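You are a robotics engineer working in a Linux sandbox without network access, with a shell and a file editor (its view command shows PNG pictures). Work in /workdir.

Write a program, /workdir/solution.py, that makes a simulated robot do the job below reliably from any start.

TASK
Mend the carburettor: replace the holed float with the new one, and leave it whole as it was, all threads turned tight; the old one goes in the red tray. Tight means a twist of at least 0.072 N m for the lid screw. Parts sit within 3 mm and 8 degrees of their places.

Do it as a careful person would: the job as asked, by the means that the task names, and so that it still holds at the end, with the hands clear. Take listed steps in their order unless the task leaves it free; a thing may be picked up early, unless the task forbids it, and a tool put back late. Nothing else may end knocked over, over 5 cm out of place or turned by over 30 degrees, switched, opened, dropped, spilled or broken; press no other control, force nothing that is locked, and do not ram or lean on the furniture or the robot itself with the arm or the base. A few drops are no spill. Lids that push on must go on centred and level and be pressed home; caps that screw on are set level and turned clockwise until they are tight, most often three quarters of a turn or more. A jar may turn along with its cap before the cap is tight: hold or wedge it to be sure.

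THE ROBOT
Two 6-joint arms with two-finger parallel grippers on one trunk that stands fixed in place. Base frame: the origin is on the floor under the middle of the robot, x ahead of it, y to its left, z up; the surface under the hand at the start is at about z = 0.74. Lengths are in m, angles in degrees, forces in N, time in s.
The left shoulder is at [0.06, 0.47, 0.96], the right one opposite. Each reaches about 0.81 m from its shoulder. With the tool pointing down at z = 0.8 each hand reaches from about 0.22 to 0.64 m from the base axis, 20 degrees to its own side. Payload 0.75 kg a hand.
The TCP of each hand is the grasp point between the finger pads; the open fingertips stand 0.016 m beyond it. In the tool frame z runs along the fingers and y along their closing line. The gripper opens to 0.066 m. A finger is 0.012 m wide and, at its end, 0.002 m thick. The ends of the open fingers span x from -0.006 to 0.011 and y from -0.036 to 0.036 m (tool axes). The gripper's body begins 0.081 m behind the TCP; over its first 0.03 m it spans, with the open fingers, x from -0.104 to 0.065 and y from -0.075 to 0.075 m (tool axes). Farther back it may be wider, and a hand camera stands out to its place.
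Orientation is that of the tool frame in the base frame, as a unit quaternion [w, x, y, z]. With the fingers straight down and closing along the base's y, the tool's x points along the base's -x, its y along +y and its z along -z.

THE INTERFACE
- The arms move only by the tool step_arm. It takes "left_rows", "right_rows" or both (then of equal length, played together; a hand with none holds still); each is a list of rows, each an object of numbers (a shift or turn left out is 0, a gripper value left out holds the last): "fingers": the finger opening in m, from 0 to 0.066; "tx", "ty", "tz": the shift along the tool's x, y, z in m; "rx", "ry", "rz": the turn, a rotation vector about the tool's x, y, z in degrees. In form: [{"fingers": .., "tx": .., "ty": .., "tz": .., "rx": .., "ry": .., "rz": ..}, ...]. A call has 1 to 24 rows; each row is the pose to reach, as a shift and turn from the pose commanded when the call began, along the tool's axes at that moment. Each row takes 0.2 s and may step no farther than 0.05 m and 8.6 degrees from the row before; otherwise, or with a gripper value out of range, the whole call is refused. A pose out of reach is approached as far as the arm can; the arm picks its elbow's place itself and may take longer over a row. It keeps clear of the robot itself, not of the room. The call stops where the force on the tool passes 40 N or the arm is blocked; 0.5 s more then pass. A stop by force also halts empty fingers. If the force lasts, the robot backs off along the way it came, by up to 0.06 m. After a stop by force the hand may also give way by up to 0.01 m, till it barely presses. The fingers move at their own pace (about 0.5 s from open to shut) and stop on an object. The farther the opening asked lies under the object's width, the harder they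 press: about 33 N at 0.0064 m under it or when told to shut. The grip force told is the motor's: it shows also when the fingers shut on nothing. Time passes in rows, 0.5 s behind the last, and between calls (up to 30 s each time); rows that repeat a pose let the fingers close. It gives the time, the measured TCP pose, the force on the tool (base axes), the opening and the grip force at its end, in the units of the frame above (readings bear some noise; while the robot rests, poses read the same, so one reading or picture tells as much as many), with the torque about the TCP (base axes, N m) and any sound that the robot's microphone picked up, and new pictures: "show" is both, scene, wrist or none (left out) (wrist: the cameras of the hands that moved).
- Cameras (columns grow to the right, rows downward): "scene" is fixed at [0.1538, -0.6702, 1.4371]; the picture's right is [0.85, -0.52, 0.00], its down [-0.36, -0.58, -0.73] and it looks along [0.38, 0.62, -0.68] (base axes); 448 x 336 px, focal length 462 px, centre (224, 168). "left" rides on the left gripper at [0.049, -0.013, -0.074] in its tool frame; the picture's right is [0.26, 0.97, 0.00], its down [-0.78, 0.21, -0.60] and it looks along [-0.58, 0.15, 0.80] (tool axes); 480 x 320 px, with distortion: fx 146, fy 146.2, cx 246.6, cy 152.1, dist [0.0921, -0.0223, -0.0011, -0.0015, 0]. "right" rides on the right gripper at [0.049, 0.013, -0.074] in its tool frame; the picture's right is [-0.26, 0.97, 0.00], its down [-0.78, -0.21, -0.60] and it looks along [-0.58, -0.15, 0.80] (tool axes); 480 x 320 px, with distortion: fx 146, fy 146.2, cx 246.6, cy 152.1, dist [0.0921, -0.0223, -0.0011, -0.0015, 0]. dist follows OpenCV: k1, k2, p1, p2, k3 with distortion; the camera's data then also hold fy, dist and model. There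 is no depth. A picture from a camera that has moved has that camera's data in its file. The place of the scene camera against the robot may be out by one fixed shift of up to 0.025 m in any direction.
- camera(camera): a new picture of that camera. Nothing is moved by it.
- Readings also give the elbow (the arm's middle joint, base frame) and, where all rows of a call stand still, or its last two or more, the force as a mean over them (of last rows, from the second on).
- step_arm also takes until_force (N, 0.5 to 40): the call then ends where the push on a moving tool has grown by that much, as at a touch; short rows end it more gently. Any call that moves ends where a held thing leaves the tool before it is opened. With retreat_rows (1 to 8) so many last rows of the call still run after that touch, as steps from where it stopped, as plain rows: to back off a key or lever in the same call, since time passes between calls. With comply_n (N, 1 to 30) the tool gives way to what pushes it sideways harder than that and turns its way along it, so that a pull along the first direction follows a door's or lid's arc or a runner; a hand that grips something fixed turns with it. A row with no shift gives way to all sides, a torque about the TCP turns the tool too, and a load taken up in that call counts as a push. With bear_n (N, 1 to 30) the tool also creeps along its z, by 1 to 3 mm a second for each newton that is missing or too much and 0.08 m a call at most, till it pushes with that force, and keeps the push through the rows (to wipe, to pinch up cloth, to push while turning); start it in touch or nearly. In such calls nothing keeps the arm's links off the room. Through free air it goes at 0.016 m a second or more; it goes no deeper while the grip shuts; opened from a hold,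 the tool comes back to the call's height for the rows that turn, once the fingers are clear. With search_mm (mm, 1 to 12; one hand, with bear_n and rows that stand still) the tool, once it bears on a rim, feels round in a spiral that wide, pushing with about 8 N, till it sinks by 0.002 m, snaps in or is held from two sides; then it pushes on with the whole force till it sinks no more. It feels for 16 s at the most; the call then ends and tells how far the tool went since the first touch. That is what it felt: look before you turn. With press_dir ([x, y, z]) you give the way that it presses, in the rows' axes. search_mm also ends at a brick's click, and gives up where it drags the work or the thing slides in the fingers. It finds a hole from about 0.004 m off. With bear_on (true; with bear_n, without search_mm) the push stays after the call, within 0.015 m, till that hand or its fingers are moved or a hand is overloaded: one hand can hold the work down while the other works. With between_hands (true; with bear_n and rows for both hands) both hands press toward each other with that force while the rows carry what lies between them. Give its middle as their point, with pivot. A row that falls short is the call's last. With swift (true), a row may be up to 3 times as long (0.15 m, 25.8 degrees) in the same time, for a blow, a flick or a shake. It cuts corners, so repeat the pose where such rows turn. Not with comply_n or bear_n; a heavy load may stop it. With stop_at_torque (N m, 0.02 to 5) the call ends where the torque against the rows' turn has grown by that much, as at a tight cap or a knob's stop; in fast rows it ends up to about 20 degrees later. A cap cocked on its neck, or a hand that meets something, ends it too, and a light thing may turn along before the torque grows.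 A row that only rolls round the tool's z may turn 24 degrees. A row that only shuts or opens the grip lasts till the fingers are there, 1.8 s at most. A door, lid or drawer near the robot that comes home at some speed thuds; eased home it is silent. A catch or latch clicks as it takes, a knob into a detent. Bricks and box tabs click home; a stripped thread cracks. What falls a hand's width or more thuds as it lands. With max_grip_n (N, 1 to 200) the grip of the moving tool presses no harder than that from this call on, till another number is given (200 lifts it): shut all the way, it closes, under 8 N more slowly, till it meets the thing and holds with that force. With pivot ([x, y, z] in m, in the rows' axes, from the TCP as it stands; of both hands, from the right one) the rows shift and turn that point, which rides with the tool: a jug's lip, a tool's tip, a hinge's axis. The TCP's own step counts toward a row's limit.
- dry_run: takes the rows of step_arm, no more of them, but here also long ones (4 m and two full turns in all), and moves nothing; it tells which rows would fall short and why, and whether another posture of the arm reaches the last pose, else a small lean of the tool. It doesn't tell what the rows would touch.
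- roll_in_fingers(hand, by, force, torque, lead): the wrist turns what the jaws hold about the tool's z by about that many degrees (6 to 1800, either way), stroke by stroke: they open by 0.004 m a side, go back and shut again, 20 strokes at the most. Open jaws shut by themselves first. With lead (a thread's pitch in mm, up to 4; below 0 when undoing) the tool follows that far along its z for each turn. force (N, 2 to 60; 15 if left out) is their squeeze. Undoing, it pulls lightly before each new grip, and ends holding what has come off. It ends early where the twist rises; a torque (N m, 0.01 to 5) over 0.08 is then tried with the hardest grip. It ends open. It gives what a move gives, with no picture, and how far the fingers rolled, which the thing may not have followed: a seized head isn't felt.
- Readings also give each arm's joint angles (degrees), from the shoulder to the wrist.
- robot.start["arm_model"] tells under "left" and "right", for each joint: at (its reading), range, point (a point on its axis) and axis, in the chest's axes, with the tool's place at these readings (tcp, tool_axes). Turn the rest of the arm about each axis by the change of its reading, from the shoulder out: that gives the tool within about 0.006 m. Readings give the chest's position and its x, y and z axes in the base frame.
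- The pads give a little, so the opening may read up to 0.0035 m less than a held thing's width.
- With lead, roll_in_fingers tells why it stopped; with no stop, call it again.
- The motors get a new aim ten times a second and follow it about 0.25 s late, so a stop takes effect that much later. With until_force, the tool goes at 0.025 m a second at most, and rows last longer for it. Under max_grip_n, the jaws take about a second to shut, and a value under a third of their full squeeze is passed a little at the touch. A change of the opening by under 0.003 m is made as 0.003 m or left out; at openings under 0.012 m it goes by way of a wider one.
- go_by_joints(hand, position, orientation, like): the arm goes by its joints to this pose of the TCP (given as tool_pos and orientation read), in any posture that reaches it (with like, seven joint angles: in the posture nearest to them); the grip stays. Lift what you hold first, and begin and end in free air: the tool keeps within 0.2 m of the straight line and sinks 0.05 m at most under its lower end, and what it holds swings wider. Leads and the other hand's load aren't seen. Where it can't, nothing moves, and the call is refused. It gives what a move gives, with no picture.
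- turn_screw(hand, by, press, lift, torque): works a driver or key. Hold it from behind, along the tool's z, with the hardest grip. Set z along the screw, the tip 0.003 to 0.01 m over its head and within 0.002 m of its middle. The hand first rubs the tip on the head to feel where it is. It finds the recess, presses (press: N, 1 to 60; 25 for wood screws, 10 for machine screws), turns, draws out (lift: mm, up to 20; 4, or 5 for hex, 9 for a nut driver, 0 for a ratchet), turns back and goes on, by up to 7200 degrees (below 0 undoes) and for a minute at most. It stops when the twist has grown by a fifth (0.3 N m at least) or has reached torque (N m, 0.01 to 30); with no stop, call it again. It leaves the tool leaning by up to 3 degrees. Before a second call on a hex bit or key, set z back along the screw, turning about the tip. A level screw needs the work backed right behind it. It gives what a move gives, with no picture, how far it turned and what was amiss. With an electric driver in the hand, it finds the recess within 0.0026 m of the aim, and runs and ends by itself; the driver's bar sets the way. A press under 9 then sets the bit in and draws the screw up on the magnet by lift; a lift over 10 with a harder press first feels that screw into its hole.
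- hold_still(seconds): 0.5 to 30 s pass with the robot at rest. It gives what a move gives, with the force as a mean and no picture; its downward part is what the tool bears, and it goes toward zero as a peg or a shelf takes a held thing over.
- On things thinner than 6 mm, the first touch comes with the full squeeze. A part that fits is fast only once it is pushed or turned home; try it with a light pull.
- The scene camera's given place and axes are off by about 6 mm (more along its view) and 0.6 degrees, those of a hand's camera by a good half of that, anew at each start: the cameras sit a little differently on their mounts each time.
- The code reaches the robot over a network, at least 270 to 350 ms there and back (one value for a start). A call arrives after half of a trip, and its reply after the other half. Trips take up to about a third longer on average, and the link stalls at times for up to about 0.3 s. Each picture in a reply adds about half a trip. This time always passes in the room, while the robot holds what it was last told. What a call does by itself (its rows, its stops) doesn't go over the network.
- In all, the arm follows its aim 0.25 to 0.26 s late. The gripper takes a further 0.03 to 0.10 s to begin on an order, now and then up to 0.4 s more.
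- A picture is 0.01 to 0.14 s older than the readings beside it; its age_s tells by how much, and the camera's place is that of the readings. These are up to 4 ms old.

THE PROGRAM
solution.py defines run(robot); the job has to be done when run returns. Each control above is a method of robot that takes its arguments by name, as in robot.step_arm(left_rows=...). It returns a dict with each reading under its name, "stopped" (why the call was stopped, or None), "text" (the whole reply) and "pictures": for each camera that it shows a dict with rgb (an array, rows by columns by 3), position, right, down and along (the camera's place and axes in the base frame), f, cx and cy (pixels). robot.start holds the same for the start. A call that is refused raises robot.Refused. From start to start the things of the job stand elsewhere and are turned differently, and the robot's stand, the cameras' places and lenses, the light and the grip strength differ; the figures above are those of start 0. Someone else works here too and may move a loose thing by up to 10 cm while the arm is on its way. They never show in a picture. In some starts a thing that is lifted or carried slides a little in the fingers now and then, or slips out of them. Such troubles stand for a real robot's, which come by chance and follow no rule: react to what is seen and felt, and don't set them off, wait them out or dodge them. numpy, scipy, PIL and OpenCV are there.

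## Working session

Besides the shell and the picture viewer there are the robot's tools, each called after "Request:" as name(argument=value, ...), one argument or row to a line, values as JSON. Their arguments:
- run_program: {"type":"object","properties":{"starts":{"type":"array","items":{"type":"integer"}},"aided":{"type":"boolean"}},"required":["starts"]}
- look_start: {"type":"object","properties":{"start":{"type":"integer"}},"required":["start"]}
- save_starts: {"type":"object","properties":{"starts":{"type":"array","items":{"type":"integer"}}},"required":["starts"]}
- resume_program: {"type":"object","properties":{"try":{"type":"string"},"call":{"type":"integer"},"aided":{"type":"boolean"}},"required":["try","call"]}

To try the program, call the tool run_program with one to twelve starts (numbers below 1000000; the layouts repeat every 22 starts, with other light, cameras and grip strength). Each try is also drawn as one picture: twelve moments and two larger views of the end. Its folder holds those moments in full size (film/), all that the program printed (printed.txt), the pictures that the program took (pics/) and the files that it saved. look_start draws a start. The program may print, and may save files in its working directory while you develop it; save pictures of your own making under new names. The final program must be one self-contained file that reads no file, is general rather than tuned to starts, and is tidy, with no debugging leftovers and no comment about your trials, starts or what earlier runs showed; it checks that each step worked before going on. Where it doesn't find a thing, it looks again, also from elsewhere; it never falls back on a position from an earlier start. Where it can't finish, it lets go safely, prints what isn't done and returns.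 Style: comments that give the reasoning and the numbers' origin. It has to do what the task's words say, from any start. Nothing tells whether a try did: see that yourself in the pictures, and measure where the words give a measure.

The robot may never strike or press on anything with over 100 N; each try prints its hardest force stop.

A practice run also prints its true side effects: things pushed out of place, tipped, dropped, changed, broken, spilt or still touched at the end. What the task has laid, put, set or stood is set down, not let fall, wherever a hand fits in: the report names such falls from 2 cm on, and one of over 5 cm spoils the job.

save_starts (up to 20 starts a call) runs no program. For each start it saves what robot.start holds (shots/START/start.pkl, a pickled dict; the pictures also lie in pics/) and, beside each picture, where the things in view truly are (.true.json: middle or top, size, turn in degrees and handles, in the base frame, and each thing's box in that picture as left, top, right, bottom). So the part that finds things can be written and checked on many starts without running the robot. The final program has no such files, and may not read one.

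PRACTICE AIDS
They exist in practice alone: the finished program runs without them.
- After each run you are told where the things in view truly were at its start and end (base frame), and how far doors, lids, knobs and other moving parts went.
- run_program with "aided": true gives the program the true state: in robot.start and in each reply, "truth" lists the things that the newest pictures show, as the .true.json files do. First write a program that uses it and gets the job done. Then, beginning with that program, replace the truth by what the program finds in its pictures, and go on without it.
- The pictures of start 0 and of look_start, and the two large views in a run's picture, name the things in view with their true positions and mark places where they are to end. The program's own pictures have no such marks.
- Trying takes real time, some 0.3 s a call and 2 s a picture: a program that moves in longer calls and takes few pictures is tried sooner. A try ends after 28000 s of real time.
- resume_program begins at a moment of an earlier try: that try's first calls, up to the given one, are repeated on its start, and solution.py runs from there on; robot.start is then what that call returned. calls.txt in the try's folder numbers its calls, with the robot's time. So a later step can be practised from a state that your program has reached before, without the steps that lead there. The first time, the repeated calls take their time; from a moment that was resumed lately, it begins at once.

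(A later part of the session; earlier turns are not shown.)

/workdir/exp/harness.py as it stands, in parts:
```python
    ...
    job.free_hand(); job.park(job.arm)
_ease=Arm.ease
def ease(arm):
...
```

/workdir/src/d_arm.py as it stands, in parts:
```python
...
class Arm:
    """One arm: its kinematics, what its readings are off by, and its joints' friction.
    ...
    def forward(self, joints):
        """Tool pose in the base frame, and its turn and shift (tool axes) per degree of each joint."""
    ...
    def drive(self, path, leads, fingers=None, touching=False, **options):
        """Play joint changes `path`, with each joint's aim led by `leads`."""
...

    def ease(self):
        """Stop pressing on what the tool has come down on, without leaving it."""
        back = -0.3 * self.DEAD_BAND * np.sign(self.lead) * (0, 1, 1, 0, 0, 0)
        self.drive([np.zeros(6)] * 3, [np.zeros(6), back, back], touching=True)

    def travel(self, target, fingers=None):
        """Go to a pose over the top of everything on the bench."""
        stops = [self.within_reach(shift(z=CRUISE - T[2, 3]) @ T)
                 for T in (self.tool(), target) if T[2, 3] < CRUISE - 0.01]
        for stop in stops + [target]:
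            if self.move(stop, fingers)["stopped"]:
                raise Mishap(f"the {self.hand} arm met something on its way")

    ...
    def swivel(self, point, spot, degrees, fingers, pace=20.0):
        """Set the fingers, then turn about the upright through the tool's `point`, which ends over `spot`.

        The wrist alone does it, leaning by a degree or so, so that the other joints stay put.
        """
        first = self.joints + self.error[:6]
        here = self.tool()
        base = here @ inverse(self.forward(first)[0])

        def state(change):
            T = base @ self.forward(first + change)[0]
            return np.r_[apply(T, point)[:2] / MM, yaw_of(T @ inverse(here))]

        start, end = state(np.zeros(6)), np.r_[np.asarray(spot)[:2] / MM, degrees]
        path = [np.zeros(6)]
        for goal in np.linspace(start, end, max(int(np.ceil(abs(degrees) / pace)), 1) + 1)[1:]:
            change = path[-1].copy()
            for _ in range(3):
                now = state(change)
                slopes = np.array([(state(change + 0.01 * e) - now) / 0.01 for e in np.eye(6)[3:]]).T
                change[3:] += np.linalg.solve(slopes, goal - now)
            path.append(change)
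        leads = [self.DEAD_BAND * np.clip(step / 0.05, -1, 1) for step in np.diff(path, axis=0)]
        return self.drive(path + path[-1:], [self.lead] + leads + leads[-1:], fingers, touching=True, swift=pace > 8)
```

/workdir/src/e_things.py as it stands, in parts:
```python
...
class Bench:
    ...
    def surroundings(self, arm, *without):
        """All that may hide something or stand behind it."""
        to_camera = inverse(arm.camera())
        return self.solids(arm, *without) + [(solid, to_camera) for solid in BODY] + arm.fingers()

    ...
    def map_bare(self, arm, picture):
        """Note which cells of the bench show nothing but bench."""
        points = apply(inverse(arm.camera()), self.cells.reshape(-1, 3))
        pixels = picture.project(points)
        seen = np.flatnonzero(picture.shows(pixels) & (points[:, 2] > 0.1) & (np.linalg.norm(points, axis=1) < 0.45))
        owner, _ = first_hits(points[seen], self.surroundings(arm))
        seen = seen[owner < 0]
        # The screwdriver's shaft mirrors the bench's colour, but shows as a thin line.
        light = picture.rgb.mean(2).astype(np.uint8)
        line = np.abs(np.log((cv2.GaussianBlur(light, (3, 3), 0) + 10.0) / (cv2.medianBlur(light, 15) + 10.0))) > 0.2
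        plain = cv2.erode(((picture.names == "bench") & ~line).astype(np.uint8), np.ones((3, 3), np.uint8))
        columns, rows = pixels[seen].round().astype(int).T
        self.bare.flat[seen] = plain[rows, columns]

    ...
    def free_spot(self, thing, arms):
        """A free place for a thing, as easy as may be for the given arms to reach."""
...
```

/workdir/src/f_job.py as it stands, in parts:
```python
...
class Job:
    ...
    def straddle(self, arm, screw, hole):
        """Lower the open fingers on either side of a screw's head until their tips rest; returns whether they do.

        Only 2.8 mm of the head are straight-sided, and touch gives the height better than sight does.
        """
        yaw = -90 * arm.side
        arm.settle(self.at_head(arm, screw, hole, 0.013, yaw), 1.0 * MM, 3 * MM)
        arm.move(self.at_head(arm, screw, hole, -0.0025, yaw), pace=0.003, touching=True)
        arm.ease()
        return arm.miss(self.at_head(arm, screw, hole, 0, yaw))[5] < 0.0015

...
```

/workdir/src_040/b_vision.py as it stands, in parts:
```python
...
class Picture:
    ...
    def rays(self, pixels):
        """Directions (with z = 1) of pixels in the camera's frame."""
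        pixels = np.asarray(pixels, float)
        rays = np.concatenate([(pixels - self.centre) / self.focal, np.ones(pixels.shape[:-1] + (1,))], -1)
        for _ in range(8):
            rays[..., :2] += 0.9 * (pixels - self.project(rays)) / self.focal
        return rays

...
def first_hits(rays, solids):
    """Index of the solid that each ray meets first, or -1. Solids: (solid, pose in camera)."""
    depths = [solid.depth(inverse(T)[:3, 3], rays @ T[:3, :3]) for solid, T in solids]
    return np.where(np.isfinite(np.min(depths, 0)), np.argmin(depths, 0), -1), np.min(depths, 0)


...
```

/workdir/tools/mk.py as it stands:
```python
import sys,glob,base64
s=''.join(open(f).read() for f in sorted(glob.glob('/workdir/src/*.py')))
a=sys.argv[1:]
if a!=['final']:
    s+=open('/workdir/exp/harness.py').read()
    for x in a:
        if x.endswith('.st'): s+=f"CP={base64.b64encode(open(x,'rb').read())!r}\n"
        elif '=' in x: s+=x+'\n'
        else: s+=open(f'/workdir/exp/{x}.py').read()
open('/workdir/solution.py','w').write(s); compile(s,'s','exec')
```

View /workdir/view/a.png

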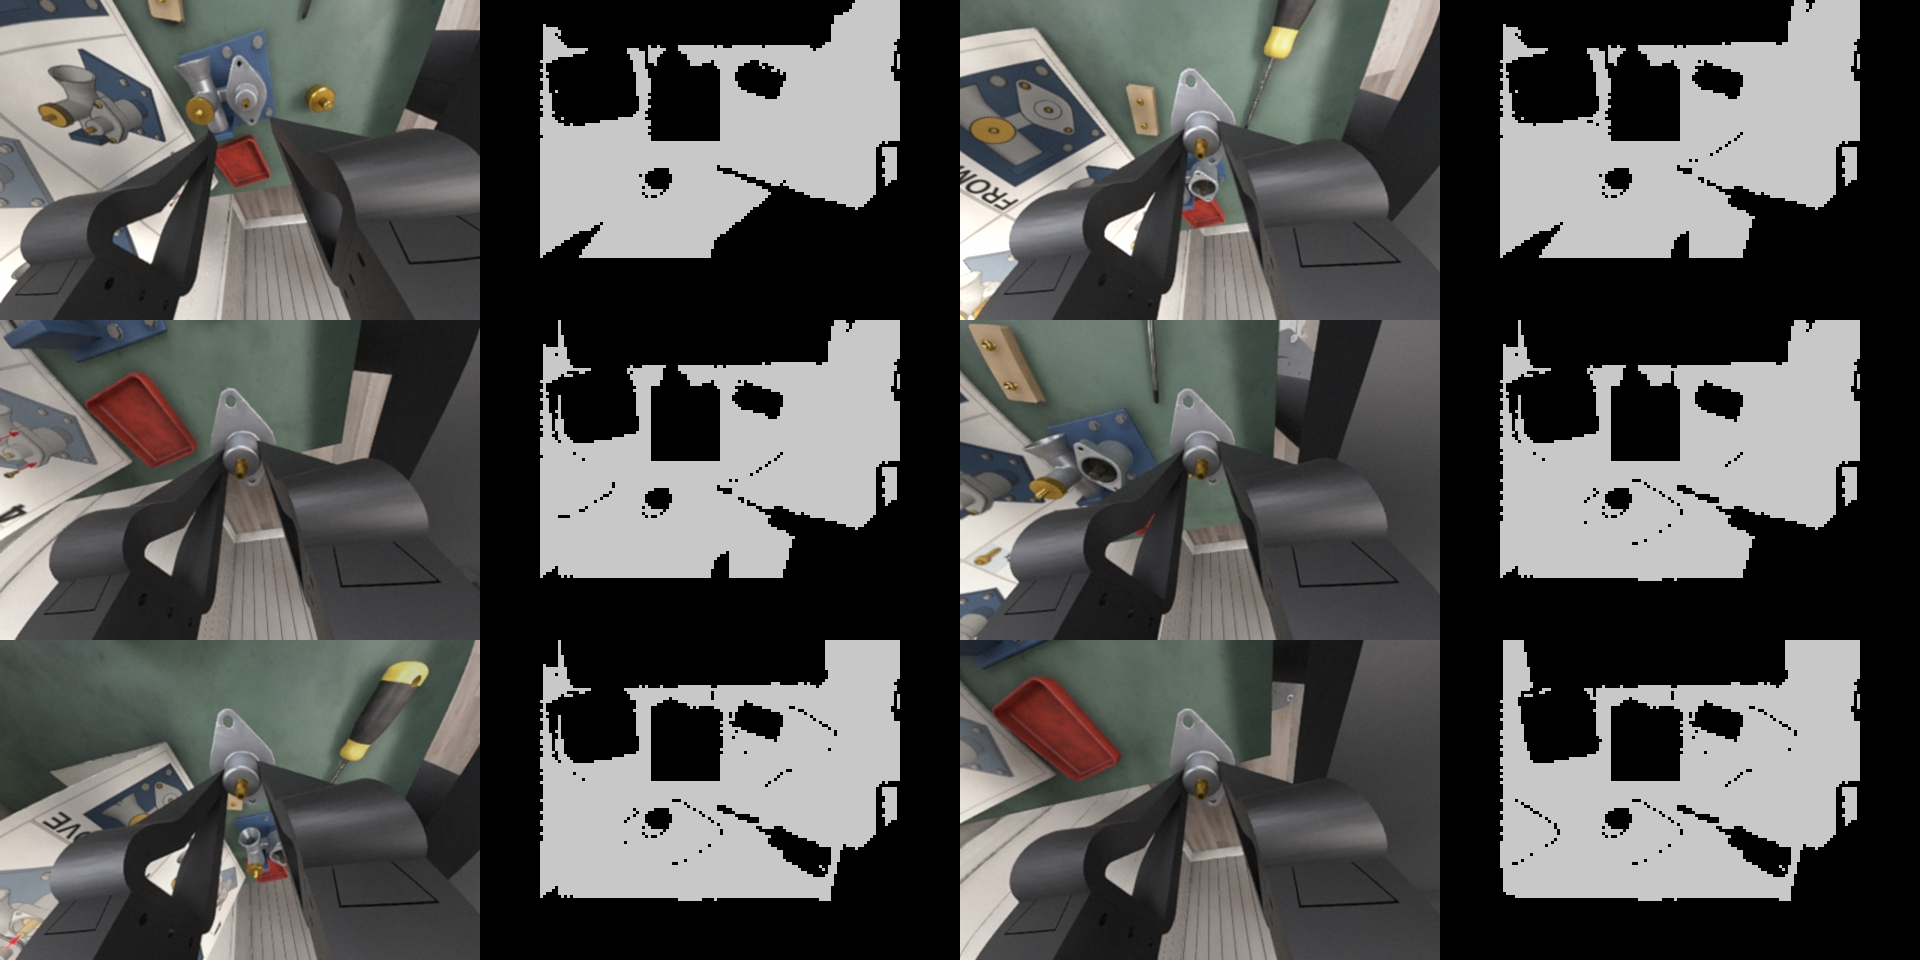

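```bash
cd /workdir && cat > tools/ed.py <<'E'
def sub(f,a,b):
    f='/workdir/'+f; s=open(f).read(); assert s.count(a)==1,(f,a,s.count(a)); open(f,'w').write(s.replace(a,b))
def between(f,a,b,new):
    f='/workdir/'+f; s=open(f).read(); assert s.count(a)==1,(f,a,s.count(a)); i=s.index(a); j=s.index(b,i) if b else len(s); open(f,'w').write(s[:i]+new+s[j:])
E
cp -r src src_047; PYTHONPATH=tools python - <<'E'
from ed import *
sub('src/e_things.py','''        owner, _ = first_hits(points[seen], self.surroundings(arm))
        seen = seen[owner < 0]
''','''        solids = self.surroundings(arm)
        for margin in ((5, 5), (5, -5), (-5, 5), (-5, -5), (0, 0)):  # known things' edges blur into the bench
            seen = seen[first_hits(picture.rays(pixels[seen] + margin), solids)[0] < 0]
''')
between('src/d_arm.py','    def ease(self):','    def travel','')
sub('src/f_job.py','        arm.ease()\n','')
sub('src/d_arm.py','''        leads = [self.DEAD_BAND * np.clip(step / 0.05, -1, 1) for step in np.diff(path, axis=0)]
        return self.drive(path + path[-1:], [self.lead] + leads + leads[-1:], fingers, touching=True, swift=pace > 8)''',
'''        # Shoulder and elbow lean downward within their dead bands, so that the hand does not creep up.
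        rise = self.forward(first)[1][5] * (0, -1, -1, 0, 0, 0)
        down = -0.7 * self.DEAD_BAND[1] * rise / abs(rise[1])
        leads = [down + self.DEAD_BAND * np.clip(step / 0.05, -1, 1) for step in np.diff(path, axis=0)]
        return self.drive(path + path[-1:], [down] + leads + leads[-1:], fingers, touching=True, swift=pace > 8)''')
between('exp/harness.py','_ease=Arm.ease',None,'')
E
grep -n "def swivel" -A32 src/d_arm.py | tail -12; cd tools; cat > t12.py <<'E'
from st import *
b,arm,p,truth,o=state(47,637)
print(arm.lead, arm.forward(arm.joints)[1][5]*1000)
rise = arm.forward(arm.joints)[1][5] * (0, -1, -1, 0, 0, 0); print(-0.7*.68*rise/abs(rise[1]))
import time
b,arm,p,truth,o=state(47,240); t=time.time()
for n in (252,):
    _,arm,p,_,_=state(47,n); t=time.time(); b.lid.pose=None; b.lid.seated=False; arm.held=b.lid; b.lid.hold=_ if 0 else state(47,n)[1].held.hold; b.map_bare(arm,p); print(time.time()-t, b.free_spot(b.lid,[arm])[:3,3])
E
python t12.py
```

```text
288-        for goal in np.linspace(start, end, max(int(np.ceil(abs(degrees) / pace)), 1) + 1)[1:]:
289-            change = path[-1].copy()
290-            for _ in range(3):
291-                now = state(change)
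292-                slopes = np.array([(state(change + 0.01 * e) - now) / 0.01 for e in np.eye(6)[3:]]).T
293-                change[3:] += np.linalg.solve(slopes, goal - now)
294-            path.append(change)
295-        # Shoulder and elbow lean downward within their dead bands, so that the hand does not creep up.
296-        rise = self.forward(first)[1][5] * (0, -1, -1, 0, 0, 0)
297-        down = -0.7 * self.DEAD_BAND[1] * rise / abs(rise[1])
298-        leads = [down + self.DEAD_BAND * np.clip(step / 0.05, -1, 1) for step in np.diff(path, axis=0)]
299-        return self.drive(path + path[-1:], [down] + leads + leads[-1:], fingers, touching=True, swift=pace > 8)
[-0.065  0.469  0.52   0.247 -0.12  -0.434] [-0.859  9.156  4.977  0.001 -0.    -0.   ]
[ 0.     0.476  0.259 -0.     0.     0.   ]
0.16580867767333984 [-0.035 -0.125  0.004]
```

```bash
cd /workdir && PYTHONPATH=tools python - <<'E'
from ed import *
sub('src/d_arm.py','''        return self.drive(path + path[-1:], [down] + leads''','''        # The first row does not move, so it lasts until the fingers are there.
        return self.drive(path + path[-1:], [self.lead] + leads''')
E
python tools/mk.py
```

```text
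(no output)
```

Request:
run_program(
  starts=[1,2,18,44],
  aided=true,
)

```text
start 1: the program ran to its end; ended at 663 s after 338 calls; force stops 0; side effects: none; picture: runs/048_start1/film.png
truly, at the start (base frame, m): new float middle [0.557, 0.128, 0.766], turned -132.0 degrees; float chamber lid middle [0.483, -0.09, 0.821], turned -90.0 degrees; red tray top [0.468, 0.036, 0.744], turned 7.0 degrees; cross screwdriver middle [0.407, -0.251, 0.755], turned 80.0 degrees; screw block middle [0.483, -0.251, 0.746], turned -81.0 degrees; red tray middle [0.468, 0.036, 0.751], turned -173.0 degrees; finned head middle [0.398, -0.45, 0.755], turned -90.0 degrees; new barrel middle [0.556, -0.465, 0.778], turned -90.0 degrees; carburettor leaflet middle [0.752, -0.12, 0.873], turned -74.0 degrees
truly, at the end (base frame, m): new float middle [0.557, 0.128, 0.766], turned -132.0 degrees; float chamber lid middle [0.36, -0.087, 0.761], turned -88.0 degrees; holed float middle [0.467, 0.041, 0.77], turned -81.0 degrees; red tray top [0.468, 0.036, 0.744], turned 7.0 degrees; finned head middle [0.398, -0.45, 0.755], turned -90.0 degrees; head nut middle [0.326, -0.56, 0.754], turned -90.0 degrees; cross screwdriver middle [0.407, -0.251, 0.755], turned 80.0 degrees; brass washer middle [0.378, -0.56, 0.757], turned -90.0 degrees; head nut middle [0.326, -0.607, 0.754], turned -90.0 degrees; brass washer middle [0.378, -0.607, 0.757], turned -90.0 degrees; screw block middle [0.483, -0.25, 0.746], turned -80.0 degrees; head nut middle [0.326, -0.654, 0.754], turned -90.0 degrees; new piston middle [0.483, -0.575, 0.762], turned -90.0 degrees; brass washer middle [0.378, -0.654, 0.757], turned -90.0 degrees; new barrel middle [0.556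, -0.465, 0.778], turned -90.0 degrees; head nut middle [0.326, -0.701, 0.754], turned -90.0 degrees
 293    575   > set_aside right 
 293    575    free [-120.    5.    4.]
 297    582    look r [-120.     5.4  147.4] yaw 90 lean 1.1 145/162 True corr [-0.2  0.  -0.1] 0.1
 297    582    free [-120.    5.    4.]
 297    582    > set_down right  90.0
 299    588     lowered 0.8 miss [-3.2 -3.3  0.7]
 299    588     > release right
 301    592  ===== 5 put the holed float in the red tray
 301    592  > pick right holed float 18
 305    599   look r [ -1.1   0.8 153.9] yaw 42 lean 18.4 165/168 True corr [-0.2  0.3 -0.2] 0.1
 307    602   look r [  0.5  -0.5 107. ] yaw 42 lean 17.8 178/189 True corr [ 0.1  0.7 -0.6] 0.1
 312    611   grip 0.0104 33.4 [-0.1 -0.1 80.7] yaw 41 lean 18.0 [ 3.1  0.  10.2]
 313    614  > put_in_tray right
 317    620   look r [-15.7 129.9 130.6] yaw 51 lean 17.8 96/103 True corr [-0.3 -0.   0.7] 0.2
 317    620   spot True red tray est [-15.3 126.2   8.5] y6 t0 ERR [-0.3  0.2 -2.5] true y-173 t0
 317    620   > set_down right  50.87276109428333
 320    628    lowered 3.4 miss [ 4.3 -2.7  2.2]
 320    628    > release right
 322    632  ===== 6 put the new float in the chamber
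 322    632  > move_aside new float 
 322    632   free [-130.  100.    0.]
 322    632   > pick left new float 6
 322    632    > park right
 325    642    > calibrate left
 332    651     mount [ 1.6  0.2 -0.7] 0.89
 333    651     carb False left [485.2 -96.4 741.3] [0. 0. 0. 0. 0. 0.]
 335    655     carb False left [485.2 -96.4 741.3] [0. 0. 0. 0. 0. 0.]
 335    655  FAILED Failure('the carburettor is nowhere to be seen')
"solution.py", line 1334, in carry
    self.move_aside(thing, [min(self.arms, key=lambda a: leans[a][1])])
    ~~~~~~~~~~~~~~~^^^^^^^^^^^^^^^^^^^^^^^^^^^^^^^^^^^^^^^^^^^^^^^^^^^^
  File "solution.py", line 1672, in w
    try: return g(s,*a,**k)
                ~^^^^^^^^^^
  File "solution.py", line 1349, in move_aside
    self.pick(arm, thing, lean)
    ~~~~~~~~~^^^^^^^^^^^^^^^^^^
  File "solution.py", line 1672, in w
    try: return g(s,*a,**k)
                ~^^^^^^^^^^
  File "solution.py", line 1233, in pick
    self.use(arm)
    ~~~~~~~~^^^^^
  File "solution.py", line 1103, in use
    self.calibrate(arm)
    ~~~~~~~~~~~~~~^^^^^
  File "solution.py", line 1672, in w
    try: return g(s,*a,**k)
                ~^^^^^^^^^^
  File "solution.py", line 1122, in calibrate
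    raise Failure("the carburettor is nowhere to be seen")
<run_path>.Failure: the carburettor is nowhere to be seen

 335    655  > free_hand
 337    659  > park left

start 2: the program ran to its end; ended at 88 s after 50 calls; force stops 0; side effects: none; picture: runs/048_start2/film.png
truly, at the start (base frame, m): new float middle [0.559, 0.199, 0.766], turned 70.0 degrees; float chamber lid middle [0.483, 0.06, 0.821], turned -90.0 degrees; red tray top [0.344, 0.134, 0.744], turned 107.0 degrees; cross screwdriver middle [0.376, -0.065, 0.755], turned 58.0 degrees; red tray middle [0.344, 0.134, 0.751], turned -73.0 degrees; finned head middle [0.398, -0.3, 0.755], turned -90.0 degrees
truly, at the end (base frame, m): new float middle [0.559, 0.199, 0.766], turned 70.0 degrees; float chamber lid middle [0.483, 0.06, 0.821], turned -90.0 degrees; lid screw middle [0.483, 0.091, 0.806], turned -90.0 degrees; red tray top [0.344, 0.134, 0.744], turned 107.0 degrees; head nut middle [0.326, -0.41, 0.754], turned -90.0 degrees; head nut middle [0.326, -0.457, 0.754], turned -90.0 degrees; brass washer middle [0.378, -0.41, 0.757], turned -90.0 degrees; head nut middle [0.326, -0.504, 0.754], turned -90.0 degrees; finned head middle [0.398, -0.3, 0.755], turned -90.0 degrees; head nut middle [0.326, -0.551, 0.754], turned -90.0 degrees; small parts board middle [0.353, -0.535, 0.751], turned -90.0 degrees; new piston middle [0.483, -0.425, 0.762], turned -90.0 degrees; piston pin middle [0.326, -0.62, 0.756], turned 23.0 degrees; needle bearing middle [0.378, -0.599, 0.759], turned 90.0 degrees; red tray middle [0.344, 0.134, 0.751], turned -73.0 degrees; new spark plug middle [0.377, -0.657, 0.783], turned -90.0 degrees
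 [ 0.5  2.1 -3. ] true y-73 t0
  25     40  spot False new float
  25     40  spot True screw block est [156.9 -47.5   5.8] y83 t0 ERR [ 1.9 -3.5 -0.2] true y-97 t0
  27     44  look r [-180.2  -97.9  198.3] yaw 61 lean 15.6 30/34 True corr [-0.1  0.2 -0.2] 0.1
  27     44  spot True red tray est [-138.6   78.4    8.4] y-73 t0 ERR [ 0.4  4.4 -2.6] true y-73 t0
  27     44  spot False new float
  27     44  spot False screw block
  27     44  > find right new float
  29     48   look r [-117.2 -142.1  199.1] yaw 51 lean 25.7 66/71 True corr [0.1 0.2 0. ] 0.2
  29     48   spot False new float
  31     50   look r [-146.9 -120.1  200.1] yaw 56 lean 35.0 85/93 True corr [ 0.2 -0.2  0. ] 0.1
  31     50   spot False new float
  33     54   look r [ -44.5 -209.7  199.1] yaw 40 lean 13.4 12/14 False corr [0. 0. 0.] 0.0
  33     54   spot False new float
  35     58   look r [-180.6  -97.4  197.6] yaw 61 lean 15.3 31/33 True corr [-0.1 -0.1 -0. ] 0.1
  35     58   spot False new float
  37     61   look r [-110.2 -145.8  198. ] yaw 51 lean 34.8 94/104 True corr [ 0.3 -0.3  0.1] 0.2
  37     61   spot False new float
  39     64   look r [ -42.  -215.2  199.2] yaw 40 lean 27.3 86/92 True corr [-0.2  0.2  0.2] 0.1
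  39     64   spot False new float
  41     68   look r [-220.9  -76.   199.8] yaw 66 lean 33.6 86/96 True corr [ 0.1 -0.1 -0. ] 0.1
  41     68   spot False new float
  43     72   look r [ -99.4 -196.1  199.2] yaw 46 lean 0.9 15/15 False corr [0. 0. 0.] 0.0
  43     72   spot False new float
  45     75   look r [-165.6 -104.2  199.4] yaw 59 lean 34.7 84/92 True corr [ 0.1 -0.1 -0.1] 0.0
  45     75   spot False new float
  47     80   look r [   8.  -285.6  196.9] yaw 30 lean 7.1 21/21 False corr [0. 0. 0.] 0.0
  47     80   spot False new float
  47     80  FAILED Failure('the new float is nowhere to be seen')
Traceback (most recent call last):
  File "solution.py", line 1755, in run
    say('=====',k,step[0]); job.persist(*step[1:])
                            ~~~~~~~~~~~^^^^^^^^^^^
  File "solution.py", line 1146, in persist
    return step(*arguments)
  File "solution.py", line 1140, in survey
    bench.find(right, thing)
    ~~~~~~~~~~^^^^^^^^^^^^^^
  File "solution.py", line 1672, in w
    try: return g(s,*a,**k)
                ~^^^^^^^^^^
  File "solution.py", line 970, in find
    raise Failure(f"the {thing.name} is nowhere to be seen")
<run_path>.Failure: the new float is nowhere to be seen

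  47     80  > free_hand
  49     84  > park right

start 18: the program ran to its end; ended at 1939 s after 1002 calls; force stops 0; side effects: none; picture: runs/048_start18/film.png
truly, at the start (base frame, m): new float middle [0.464, 0.064, 0.766], turned 105.0 degrees; float chamber lid middle [0.433, -0.09, 0.821], turned -90.0 degrees; lid screw middle [0.433, -0.121, 0.806], turned -90.0 degrees; red tray top [0.338, 0.015, 0.744], turned 152.0 degrees; red tray middle [0.338, 0.015, 0.751], turned -28.0 degrees; cross screwdriver middle [0.343, -0.245, 0.755], turned 41.0 degrees; screw block middle [0.562, -0.177, 0.746], turned -90.0 degrees; finned head middle [0.348, -0.45, 0.755], turned -90.0 degrees
truly, at the end (base frame, m): new float middle [0.432, -0.091, 0.795], turned 58.0 degrees; float chamber lid middle [0.433, -0.09, 0.821], turned -92.0 degrees; holed float middle [0.34, 0.015, 0.77], turned -75.0 degrees; red tray top [0.338, 0.015, 0.744], turned 152.0 degrees; finned head middle [0.348, -0.45, 0.755], turned -90.0 degrees; cross screwdriver middle [0.343, -0.245, 0.755], turned 41.0 degrees; head nut middle [0.276, -0.56, 0.754], turned -90.0 degrees; brass washer middle [0.328, -0.56, 0.757], turned -90.0 degrees; head nut middle [0.276, -0.607, 0.754], turned -90.0 degrees; brass washer middle [0.328, -0.607, 0.757], turned -90.0 degrees; new barrel middle [0.506, -0.465, 0.778], turned -90.0 degrees; new piston middle [0.433, -0.575, 0.762], turned -90.0 degrees; head nut middle [0.276, -0.654, 0.754], turned -90.0 degrees; brass washer middle [0.328, -0.654, 0.757], turned -90.0 degrees; small parts board middle [0.303, -0.685, 0.751], turned -90.0 degrees; head nut middle [0.276, -0.701, 0.754], turned -90.0 degrees
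03.7] yaw 90 lean 0.2 184/190 True corr [0.1 0.1 0.3] 0.1
 897   1711   lift 1.7 expected 1.7 left screw est [ 0. 31. 68.] y0 t0 ERR [ 0.  0. -0.] true y91 t0
 900   1717   straddle False [-0.1  1.8  5.8]
 904   1722   look r [  0.5  33.9 104.9] yaw 90 lean 0.2 181/191 True corr [-0.1  0.2 -0. ] 0.1
 904   1722   lift 1.7 expected 1.7 left screw est [ 0. 31. 68.] y0 t0 ERR [ 0.  0. -0.] true y91 t0
 907   1728   straddle True [-1.1  0.2  2. ]
 919   1754  look r [  0.4  33.7 101. ] yaw 90 lean 0.1 185/194 True corr [0.2 0.2 0.5] 0.2
 919   1754  lift 0.6 expected 1.0 left screw est [ 0.  31.  66.9] y0 t0 ERR [ 0.   0.  -0.1] true y102 t0
 919   1754  > wind right left screw -1 8
 920   1757   straddle True [0.3 0.3 5. ]
 929   1775   look r [  1.1  34.8 109.1] yaw 90 lean 0.6 184/191 True corr [-0.1  0.2  0.3] 0.1
 929   1775   lift 0.1 expected 0.3 left screw est [ 0.  31.  66.4] y0 t0 ERR [ 0.   0.  -0.6] true y-71 t0
 931   1780   straddle True [1.2 1.2 2.3]
 942   1803   look r [  1.   34.4 102.8] yaw 90 lean 0.3 183/193 True corr [0.2 0.2 0. ] 0.0
 942   1803   lift -0.1 expected 0.0 left screw est [ 0.  31.  66.2] y0 t0 ERR [0.  0.  0.2] true y-124 t0
 944   1808   straddle True [-0.4  0.4  4.6]
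 950   1818   look r [  2.   34.7 103.6] yaw 89 lean 0.3 182/191 True corr [0.  0.2 0.1] 0.1
 950   1818   lift 0.2 expected 0.0 left screw est [ 0.  31.  66.5] y0 t0 ERR [0.  0.  0.5] true y-124 t0
 954   1825   straddle False [2.7 2.9 5.4]
 958   1831   look r [  1.9  36.4 105. ] yaw 90 lean 0.9 181/187 True corr [-0.1 -0.   0.2] 0.1
 958   1831   lift 0.2 expected 0.2 left screw est [ 0.  31.  66.5] y0 t0 ERR [0.  0.  0.5] true y-124 t0
 966   1843   straddle True [1.  0.8 4.2]
 973   1856   look r [ -0.6  33.  102.1] yaw 90 lean 0.3 186/196 True corr [0.2 0.3 0.1] 0.0
 973   1856   lift 0.1 expected 0.0 left screw est [ 0.  31.  66.4] y0 t0 ERR [0.  0.  0.4] true y-125 t0
 976   1862   straddle True [2.  2.3 4.5]
 981   1871     wound 32.8 left screw est [ 0.  31.  66.3] y0 t0 ERR [0.  0.  0.3] true y-126 t0
 981   1871  > wind right left screw -1 6
 994   1921     wound 33.2 left screw est [ 0.  31.  66.3] y0 t0 ERR [0.  0.  0.3] true y-130 t0
 998   1928  look r [  1.5  36.2 102.9] yaw 90 lean 0.7 178/188 True corr [-0.2  0.2  0.2] 0.1
 998   1928  lift 0.1 expected 0.0 left screw est [ 0.  31.  66.4] y0 t0 ERR [0.  0.  0.4] true y-130 t0
 998   1928  ===== 12 put the screw block back
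 998   1928  DONE
 998   1928  > free_hand
1000   1932  > park right

start 44: the program ran to its end; ended at 2776 s after 1279 calls; force stops 0; side effects: none; picture: runs/048_start44/film.png
truly, at the start (base frame, m): new float middle [0.333, -0.094, 0.766], turned -22.0 degrees; float chamber lid middle [0.433, -0.14, 0.821], turned -90.0 degrees; lid screw middle [0.433, -0.109, 0.806], turned -90.0 degrees; lid screw middle [0.433, -0.171, 0.806], turned -90.0 degrees; red tray top [0.479, 0.005, 0.744], turned -81.0 degrees; screw block middle [0.494, -0.257, 0.746], turned -110.0 degrees; cross screwdriver middle [0.312, -0.281, 0.755], turned 67.0 degrees; new barrel middle [0.506, -0.515, 0.778], turned -90.0 degrees; carburettor leaflet middle [0.652, -0.156, 0.873], turned -89.0 degrees; finned head middle [0.348, -0.5, 0.755], turned -90.0 degrees; red tray middle [0.479, 0.005, 0.751], turned 99.0 degrees; new piston middle [0.433, -0.625, 0.762], turned -90.0 degrees; brass washer middle [0.328, -0.61, 0.757], turned -90.0 degrees; black plug cap middle [0.518, -0.625, 0.761], turned -90.0 degrees; head nut middle [0.276, -0.61, 0.754], turned -90.0 degrees
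truly, at the end (base frame, m): new float middle [0.433, -0.141, 0.795], turned -41.0 degrees; float chamber lid middle [0.433, -0.14, 0.821], turned -92.0 degrees; holed float middle [0.478, 0.004, 0.77], turned -84.0 degrees; red tray top [0.479, 0.005, 0.744], turned -81.0 degrees; cross screwdriver middle [0.312, -0.281, 0.755], turned 67.0 degrees; finned head middle [0.348, -0.5, 0.755], turned -90.0 degrees; head nut middle [0.276, -0.61, 0.754], turned -90.0 degrees; brass washer middle [0.328, -0.61, 0.757], turned -90.0 degrees; head nut middle [0.276, -0.657, 0.754], turned -90.0 degrees; new barrel middle [0.506, -0.515, 0.778], turned -90.0 degrees; brass washer middle [0.328, -0.657, 0.757], turned -90.0 degrees; screw block middle [0.497, -0.256, 0.746], turned -112.0 degrees; new piston middle [0.433, -0.625, 0.762], turned -90.0 degrees; head nut middle [0.276, -0.704, 0.754], turned -90.0 degrees; brass washer middle [0.328, -0.704, 0.757], turned -90.0 degrees; small parts board middle [0.303, -0.735, 0.751], turned -90.0 degrees
1 102.8] yaw 90 lean 0.4 159/165 True corr [0.3 0.3 0.3] 0.1
1165   2465   lift -0.5 expected 0.0 left screw est [ 0.  31.  65.8] y0 t0 ERR [ 0.  -0.  -0.2] true y164 t0
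1169   2472   straddle True [-0.3 -0.8  2.8]
1180   2495   look r [ -0.2  34.7 104.7] yaw 90 lean 0.1 158/164 True corr [-0.3 -0.1  0.5] 0.1
1180   2495   lift -0.5 expected 0.0 left screw est [ 0.  31.  65.8] y0 t0 ERR [ 0.  -0.  -0.2] true y161 t0
1182   2499   straddle True [ 0.9 -1.   2.4]
1185   2504     wound 26.4 left screw est [ 0.  31.  66.3] y0 t0 ERR [ 0.  -0.   0.3] true y160 t0
1185   2504  > wind right left screw -1 22
1194   2529   look r [  0.3  34.2 102.1] yaw 90 lean 0.2 160/167 True corr [-0.6 -0.5  0.2] 0.2
1194   2529   lift 0.1 expected 0.0 left screw est [ 0.  31.  66.4] y0 t0 ERR [ 0.  -0.   0.4] true y159 t0
1195   2532   straddle True [0.5 0.1 3. ]
1208   2573   look r [ -0.2  33.  102. ] yaw 90 lean 0.2 154/161 True corr [-0.2 -0.1  0.2] 0.1
1208   2573   lift -0.6 expected 0.0 left screw est [ 0.  31.  65.7] y0 t0 ERR [ 0.  -0.  -0.3] true y157 t0
1210   2578   straddle True [0.  0.3 2.9]
1217   2594   look r [  1.5  35.2 103.9] yaw 90 lean 0.6 155/166 True corr [-0.3  0.1  0.4] 0.1
1217   2594   lift -0.2 expected 0.0 left screw est [ 0.  31.  66.1] y0 t0 ERR [ 0.  -0.   0.1] true y156 t0
1219   2598   straddle True [1.  0.2 2.5]
1236   2656   look r [ -0.3  33.4 102. ] yaw 90 lean 0.2 154/163 True corr [-0.  -0.2  0.5] 0.1
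1236   2656   lift -0.3 expected 0.0 left screw est [ 0. 31. 66.] y0 t0 ERR [ 0. -0. -0.] true y153 t0
1237   2659   straddle True [1.9 0.5 4.1]
1250   2700   look r [  0.6  32.6 102. ] yaw 90 lean 0.3 159/163 True corr [-0.2 -0.1  0.3] 0.1
1250   2700   lift -0.4 expected 0.0 left screw est [ 0.  31.  65.9] y0 t0 ERR [ 0.  -0.  -0.1] true y153 t0
1252   2704   straddle True [0.6 0.2 3.1]
1263   2737   look r [  1.1  34.7 102.8] yaw 90 lean 0.3 163/169 True corr [-0.4 -0.4  0.5] 0.1
1263   2737   lift -0.4 expected 0.0 left screw est [ 0.  31.  65.9] y0 t0 ERR [ 0.  -0.  -0.1] true y152 t0
1266   2743   straddle True [1.  0.4 3.1]
1271   2759     wound 26.0 left screw est [ 0.  31.  66.3] y0 t0 ERR [ 0.  -0.   0.3] true y151 t0
1275   2765  look r [  0.4  34.4 103.8] yaw 90 lean 0.3 160/167 True corr [-0.2 -0.2  0.4] 0.1
1275   2765  lift -0.2 expected 0.0 left screw est [ 0.  31.  66.1] y0 t0 ERR [ 0.  -0.   0.1] true y151 t0
1275   2765  ===== 12 put the screw block back
1275   2765  DONE
1275   2765  > free_hand
1277   2769  > park right
```

```bash
cd /workdir; for r in 048_start18 048_start44; do echo $r; grep -E "=====|Trying|!!" runs/$r/printed.txt | cut -c1-100; grep -c straddle runs/$r/printed.txt; done; grep -v " look " runs/048_start18/printed.txt | grep -n -A70 "===== 4" | cut -c1-150
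```

```text
048_start18
   0      0  ===== 0 find the carburettor and the parts
  23     39  ===== 1 bring the screw block within reach
  23     39  ===== 2 take the right screw out
 126    273  ===== 3 take the left screw out
 389    743  ===== 4 lift the lid off
 411    784  ===== 5 put the holed float in the red tray
 434    827  ===== 6 put the new float in the chamber
Trying again: the new float was not where it had been.
Trying again: the new float will not go in.
 580   1081  ===== 7 put the lid back on
 611   1132  ===== 8 put the left screw back
 636   1177  ===== 9 put the right screw back
 670   1234  ===== 10 tighten the right screw
 808   1540  ===== 11 tighten the left screw
 998   1928  ===== 12 put the screw block back
48
048_start44
   0      0  ===== 0 find the carburettor and the parts
  25     42  ===== 1 bring the screw block within reach
  25     42  ===== 2 take the right screw out
 102    221  ===== 3 take the left screw out
 265    558  ===== 4 lift the lid off
 283    594  ===== 5 put the holed float in the red tray
 306    636  ===== 6 put the new float in the chamber
Trying again: the new float has been moved.
 340    696  ===== 7 put the lid back on
Trying again: the lid will not go in.
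 464    891  ===== 8 put the left screw back
 501    949  ===== 9 put the right screw back
 525    991  ===== 10 tighten the right screw
Trying again: the fingers will not settle round the right screw.
Trying again: the fingers will not settle round the right screw.
1073   2277  ===== 11 tighten the left screw
1275   2765  ===== 12 put the screw block back
76
97: 389    743  ===== 4 lift the lid off
98- 389    743  > move_aside lid 
99- 389    743   free [-115.  -25.    4.]
100- 389    743   > pick right lid 0
101- 401    763    unsettled 4 [-0.2  0.9 -1.1] [-0.3 -0.1  0.2]
102- 402    764    grip 0.022 32.7 [ 0.1  1.7 90.8] yaw 90 lean 0.3 [1.7 0.  9.8]
103- 403    768   > set_aside right 
104- 403    768    free [-115.  -25.    4.]
105- 407    774    free [-115.  -25.    4.]
106- 407    774    > set_down right  90.0
107- 409    780     lowered 0.3 miss [-1.8 -1.   0.2]
108- 409    780     > release right
109- 411    784  ===== 5 put the holed float in the red tray
110- 411    784  > pick right holed float 0
111- 423    804   unsettled 4 [-1.5  0.1 -2.8] [ 0.4 -0.7 -0. ]
112- 424    805   grip 0.0103 33.9 [ 0.6 -0.7 76.1] yaw 46 lean 0.8 [-0.2  0.   6.1]
113- 425    809  > put_in_tray right
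114- 429    815   spot True red tray est [-95.3 106.5   6.4] y-27 t0 ERR [-0.3  1.5 -4.6] true y-28 t0
115- 429    815   > set_down right  60.410351518006735
116- 432    823    lowered 5.4 miss [0.  2.5 5.4]
117- 432    823    > release right
118- 434    827  ===== 6 put the new float in the chamber
119- 434    827  > pick right new float 22
120- 438    834   spot True new float est [ 31.4 153.5  25.6] y42 t0 ERR [ 0.4 -0.5 -0.4] true y105 t0
121- 440    837   spot False new float
122- 440    837   > find right new float
123- 443    843    spot True new float est [ 98.6 163.9  26.1] y39 t0 ERR [-1.4 -1.1  0.1] true y109 t0
124-Trying again: the new float was not where it had been.
125- 443    843  > free_hand
126- 445    847  > pick left new float 24
127- 445    847   > park right
128- 446    852   > calibrate left
129- 453    861    mount [ 3.9  5.6 -6.7] 0.89
130- 454    861    carb True left [444.3 -80.4 743.2] [-0.2 -0.2 -0.  -1.6 -1.5 -0.4]
131- 465    881   spot True new float est [ 99.6 164.9  25.7] y42 t0 ERR [-0.4 -0.1 -0.3] true y109 t0
132- 467    884   spot True new float est [ 99.  165.   26.4] y40 t0 ERR [-1.   0.   0.4] true y109 t0
133- 473    894   unsettled 4 [-1.1  0.4 -1.4] [-0.3 -0.3 -0.2]
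134- 474    896   grip 0.0106 32.6 [ 96.2 166.6  47.5] yaw -39 lean 23.6 [-0.   0.   7.8]
135- 475    899  > fit_in left  0.034 -55.53020033873712
136- 479    906   hold True [-0.1  0.1  8.5] new float est [  0.2   0.6 111.8] y23 t0 ERR [-0.8  0.6 -0.2] true y89 t0
137- 481    909   hold True [-0.1  0.1  8.7] new float est [-0.8 -1.6 97.5] y23 t0 ERR [-0.8  0.4 -0.5] true y89 t1
138- 484    914   lowered 39.5 miss [15.6  0.9 36.3]
139- 486    915   hold True [-0.1 -0.   8.8] new float est [  1.2   0.2 101.3] y24 t0 ERR [-0.8  0.2 -0.7] true y89 t0
140- 497    930   lowered 40.4 miss [15.8  1.2 37.2]
141- 499    932   hold True [-0.1 -0.   8.8] new float est [  0.6  -1.2 100.7] y23 t0 ERR [-0.4 -0.2 -0.3] true y89 t1
142- 514    951   unsettled 15 [0.7 0.3 0.4] [-0.2  0.2  0.1]
143- 517    956   lowered 30.5 miss [11.2 -0.4 28.4]
144- 519    958   hold True [-0.1  0.   8.8] new float est [-0.2 -1.2 99.4] y23 t0 ERR [-0.2 -0.2 -0.6] true y89 t0
145- 523    964   lowered 37.4 miss [14.5  1.2 34.5]
146-Trying again: the new float will not go in.
147- 523    964  > free_hand
148- 524    966   > set_aside left 
149- 524    966    free [ 20. 165.   0.]
150- 527    971    free [ 20. 165.   0.]
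151- 527    971    > set_down left  -44.77391695293358
152- 531    982     lowered -0.2 miss [-0.2 -1.1 -0.2]
153- 531    982     > release left
154- 533    986  > move_aside new float 
155- 533    986   free [-185.   40.    0.]
156- 533    986   > pick left new float 0
157- 537    993    spot True new float est [ 19.3 165.3  25.3] y32 t0 ERR [ 0.3 -0.7 -0.7] true y99 t0
158- 539    996    spot True new float est [ 19.5 165.9  26. ] y35 t0 ERR [ 0.5 -0.1  0. ] true y99 t0
159- 545   1006    grip 0.0103 32.3 [ 21.8 164.2  50.3] yaw -45 lean 0.2 [ 2.8  0.  10.3]
160- 546   1010   > set_aside left 
161- 546   1010    free [-185.   40.    0.]
162- 549   1015    free [-180.   40.    0.]
163- 549   1015    > set_down left  -69.21582121761794
164- 551   1022     lowered -1.0 miss [-0.6  1.1 -1. ]
165- 551   1022     > release left
166- 553   1026  > pick right new float 0
167- 553   1026   > park left
```

```bash
cd /workdir && f(){ sed -E 's/ (right|left) screw est \[[^]]*\] y0 t0 ERR//; s/ look r / /; s/corr.*//' ; }; awk '$1>=126 && $1<=389' runs/048_start18/printed.txt | f | cut -c1-110 | head -70; echo; awk '$1>=525 && $1<=800' runs/048_start44/printed.txt | f | cut -c1-110| head -80
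```

```text
 126    273  ===== 3 take the left screw out
 130    280  [  0.3  31.9 116.9] yaw 90 lean 0.8 194/199 True 
 132    283  [ 1.9 33.8 98.5] yaw 90 lean 0.4 187/191 True 
 132    283  lift 0.6 expected 0.0 [0.  0.  0.9] true y-90 t0
 132    283  > wind right left screw 1 3
 142    298   straddle True [-1.2 -0.8  3.9]
 147    306   [  0.9  35.8 105.3] yaw 90 lean 0.5 187/188 True 
 147    306   lift 0.8 expected 0.6 [0.  0.  1.1] true y-90 t0
 149    310   straddle True [-1.2  1.4  2.4]
 158    337   [ -0.8  36.7 104.8] yaw 90 lean 0.3 179/189 True 
 158    337   lift 0.1 expected 1.1 [ 0.   0.  -0.6] true y-22 t0
 164    347   straddle True [0.2 0.5 2.1]
 169    355   [ -0.8  37.4 104.6] yaw 90 lean 0.3 180/187 True 
 169    355   lift 0.4 expected 0.1 [ 0.   0.  -0.3] true y-22 t0
 173    362   straddle False [1.  1.6 5.2]
 177    367   [  1.1  36.5 103.2] yaw 90 lean 0.9 184/187 True 
 177    367   lift 0.3 expected 0.4 [ 0.   0.  -0.4] true y-22 t0
 179    372   straddle False [1.3 0.6 7.6]
 183    377   [  2.3  35.7 106.9] yaw 90 lean 0.9 181/184 True 
 183    377   lift 0.2 expected 0.3 [ 0.   0.  -0.5] true y-22 t0
 187    384   straddle True [-0.3 -0.   2.2]
 190    392     wound 33.1 [ 0.   0.  -0.7] true y67 t0
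 190    392  > wind right left screw 1 9
 197    406   [  1.7  39.  106.5] yaw 90 lean 1.1 182/186 True 
 197    406   lift 0.3 expected 0.5 [ 0.   0.  -0.4] true y154 t0
 200    412   straddle False [-0.2  0.2  5.5]
 204    417   [  0.5  34.7 104.2] yaw 90 lean 0.4 185/196 True 
 204    417   lift 0.7 expected 0.3 [ 0.  0. -0.] true y154 t0
 207    423   straddle True [ 0.1 -0.5  2.3]
 227    469  [ -0.   34.4 100.2] yaw 90 lean 0.2 163/186 True 
 227    469  lift 2.8 expected 2.1 [0.  0.  0.1] true y141 t0
 227    469  > wind right left screw 1 6
 228    472   straddle True [-0.7  1.1  2.7]
 244    510  [  1.4  37.3 105.9] yaw 90 lean 0.8 173/188 True 
 244    510  lift 4.0 expected 3.5 [0.  0.  0.3] true y-63 t0
 247    515  straddle True [ 0.2 -1.7  2.3]
 252    523  [ -1.1  36.  105.1] yaw 90 lean 0.2 167/192 True 
 252    523  lift 4.0 expected 3.5 [0.  0.  0.3] true y-63 t0
 255    529  straddle True [-0.1 -0.   1.9]
 260    538  [ -0.8  36.6 104. ] yaw 90 lean 0.5 166/185 True 
 260    538  lift 4.2 expected 3.5 [0.  0.  0.5] true y-63 t0
 263    543  straddle True [-0.3 -1.3  2.1]
 267    551  draw False 0.0077 [-1.7 33.2 85.5] yaw 129 lean 0.6
 267    551  > wind right left screw 1 2
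 271    558   [-0.4 33.1 99.7] yaw 90 lean 0.5 164/194 True 
 271    558   lift 3.5 expected 3.5 [ 0.   0.  -0.2] true y19 t0
 272    561   straddle True [-1.3  1.1  3.5]
 280    578  [ -0.6  35.6 102.8] yaw 90 lean 0.4 174/188 True 
 280    578  lift 4.5 expected 3.5 [0.  0.  0.8] true y-165 t0
 283    584  straddle False [ 0.8 -0.5  6.1]
 287    589  [  1.6  34.8 106.7] yaw 90 lean 0.3 172/190 True 
 287    589  lift 4.6 expected 3.5 [0.  0.  0.9] true y-165 t0
 293    598  straddle True [-0.2 -1.   2.1]
 298    607  [ -1.9  35.4 102.8] yaw 90 lean 0.2 162/188 True 
 298    607  lift 4.1 expected 3.5 [0.  0.  0.4] true y-166 t0
 306    618  straddle True [-1.7 -0.1  2.3]
 311    627  [ -0.6  36.  101.8] yaw 90 lean 0.0 165/190 True 
 311    627  lift 4.4 expected 3.5 [0.  0.  0.7] true y-166 t0
 314    632  straddle True [1.4 0.3 4.3]
 318    641  draw True 0.0077 [ -0.7  31.  108.5] yaw 129 lean 0.8
 318    641  > plant right left screw  
 322    648   [129.9 -70.6  72. ] yaw 90 lean 0.6 81/102 True 
 322    648   spot True screw block est [128.1 -90.2   6.3] y89 t0 ERR [ 0.1 -1.2  0.3] true y-91 t0
 324    651   [126.1 -73.   34.3] yaw 90 lean 1.0 46/57 True 
 324    651   spot True screw block est [128.2 -90.3   4.8] y89 t0 ERR [ 0.2 -1.3 -1.2] true y-91 t0
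 324    651   hold True [ 0.6  0.  10.7] left screw est [125.8 -73.8  17.3] y-19 t1 ERR [-0.2 -0.8 -1.7] true 
 332    664   peck from [-0.  -0.4  8.1] to [3.3 1.7 4.4]
 335    667   [127.4 -74.3  35.7] yaw 90 lean 0.2 46/55 True 
 335    667   spot True screw block est [126.6 -92.3   5.2] y91 t0 ERR [-0.4 -1.3 -0.8] true y-89 t0
 335    667   hold True [ 0.5 -0.1 10.4] left screw est [127.5 -74.9  18.8] y-19 t0 ERR [ 0.5 -0.9 -1.2] true 

 525    991  ===== 10 tighten the right screw
 528    994  [ -1.4 -28.8  99.5] yaw 90 lean 0.4 96/97 True 
 528    994  lift 3.6 expected 3.5 [ 0.   0.  -0.1] true y125 t0
 528    994  > wind right right screw -1 18
 530    998   straddle True [-0.3  0.   2.4]
 535   1006   [  1.1 -26.6 101.3] yaw 90 lean 0.3 98/99 True 
 535   1006   lift 3.6 expected 3.5 [ 0.   0.  -0.1] true y125 t0
 541   1015   straddle True [-0.3 -0.7  2.5]
 546   1023   [  1.3 -26.7 102.1] yaw 91 lean 0.5 99/100 True 
 546   1023   lift 3.2 expected 3.5 [ 0.   0.  -0.5] true y125 t0
 548   1028   straddle True [0.8 0.6 2.1]
 553   1036   [ -0.  -28.  100.2] yaw 90 lean 0.2 98/100 True 
 553   1036   lift 4.1 expected 3.2 [0.  0.  0.4] true y125 t0
 554   1039   straddle True [0.4 0.2 2.7]
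 594   1132  [ -0.8 -27.8 101.8] yaw 90 lean 0.1 98/98 True 
 594   1132  lift 0.8 expected 0.4 [0.  0.  0.1] true y-18 t0
 594   1132  > wind right right screw -1 4
 595   1135   straddle True [ 0.1 -0.6  2.4]
 604   1153   [  1.4 -26.6 105.2] yaw 90 lean 0.5 101/103 True 
 604   1153   lift 0.5 expected 0.5 [ 0.   0.  -0.2] true y167 t0
 606   1157   straddle True [1.5 0.5 2.4]
 614   1172  [ -3.7 -26.4 100.4] yaw 90 lean 0.3 101/101 True 
 614   1172  lift 0.1 expected 0.2 [0.  0.  0.4] true y135 t0
 614   1172  > wind right right screw -1 8
 618   1179   straddle True [ 1.1 -0.6  2.6]
 623   1187   [  0.7 -29.  101.6] yaw 90 lean 0.3 97/98 True 
 623   1187   lift 0.2 expected 0.1 [0.  0.  0.5] true y135 t0
 626   1193   straddle True [ 1.3 -0.4  2.5]
 631   1201   [  1.9 -27.3 101.3] yaw 90 lean 0.5 101/101 True 
 631   1201   lift -0.4 expected 0.2 [ 0.   0.  -0.1] true y135 t0
 633   1205   straddle True [-1.1 -0.7  2.4]
 638   1213   [  1.3 -27.6 102.4] yaw 90 lean 0.4 98/100 True 
 638   1213   lift 0.0 expected 0.0 [0.  0.  0.3] true y135 t0
 640   1218   straddle True [ 0.2 -1.1  2.6]
 645   1226   [ -0.1 -27.7 100.3] yaw 91 lean 0.2 98/99 True 
 645   1226   lift 0.1 expected 0.0 [0.  0.  0.4] true y135 t0
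 646   1229   straddle True [ 1.1 -0.   2.5]
 651   1237   [ -0.4 -28.1 100.7] yaw 90 lean 0.1 97/100 True 
 651   1237   lift 0.0 expected 0.1 [0.  0.  0.3] true y135 t0
 652   1240   straddle True [0.8 1.1 2.4]
 657   1248   [  0.  -28.7 101.4] yaw 90 lean 0.4 100/100 True 
 657   1248   lift -0.1 expected 0.0 [0.  0.  0.2] true y135 t0
 658   1251   straddle True [ 1.3 -0.2  2.9]
 669   1274   [  0.9 -27.2 102. ] yaw 90 lean 0.3 96/98 True 
 669   1274   lift 0.0 expected 0.0 [0.  0.  0.3] true y134 t0
 674   1281   straddle True [-0.7 -1.   2.5]
 679   1289   [  1.3 -26.8 100.9] yaw 91 lean 0.5 99/101 True 
 679   1289   lift 0.2 expected 0.0 [0.  0.  0.5] true y134 t0
 685   1298   straddle True [0.3 0.6 2.8]
 694   1316   [ -1.7 -28.6 100.2] yaw 91 lean 0.3 97/97 True 
 694   1316   lift 0.1 expected 0.0 [0.  0.  0.4] true y133 t0
 699   1324   straddle True [-1.3 -0.7  2.8]
 704   1332   [ -0.7 -26.9 101.7] yaw 91 lean 0.1 98/99 True 
 704   1332   lift -0.2 expected 0.1 [0.  0.  0.1] true y133 t0
 706   1336   straddle True [-1.  -0.2  2.3]
 711   1344   [  1.8 -25.5 101.8] yaw 90 lean 0.7 101/102 True 
 711   1344   lift 0.1 expected 0.0 [0.  0.  0.4] true y133 t0
 716   1352   straddle True [-0.8 -0.4  3. ]
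 723   1366     wound 25.8 [0.  0.  0.3] true y132 t0
 723   1366  > wind right right screw -1 24
 772   1557   [  0.1 -27.7 103.1] yaw 90 lean 0.4 99/100 True 
 772   1557   lift -0.5 expected 0.0 [ 0.   0.  -0.2] true y123 t0
 775   1563   straddle True [-1.2  0.6  2.4]
 780   1571   [ -1.2 -28.3 101. ] yaw 90 lean 0.1 97/97 True 
 780   1571   lift -0.6 expected 0.0 [ 0.   0.  -0.3] true y123 t0
 782   1575   straddle True [-0.1  1.   2.3]
 787   1583   [ -0.5 -27.2 100.4] yaw 90 lean 0.3 98/98 True 
 787   1583   lift -0.2 expected 0.0 [0.  0.  0.1] true y123 t0
 788   1586   straddle True [0.1 1.5 2.5]
 793   1594   [ -0.2 -27.3 101.7] yaw 90 lean 0.5 99/100 True 
 793   1594   lift -0.3 expected 0.0 [ 0.  0. -0.] true y123 t0
 794   1597   straddle True [-1.9 -1.9  2.4]
 799   1606   [  0.7 -27.3 102.5] yaw 90 lean 0.2 96/98 True 
 799   1606   lift 0.3 expected 0.0 [0.  0.  0.6] true y123 t0
```

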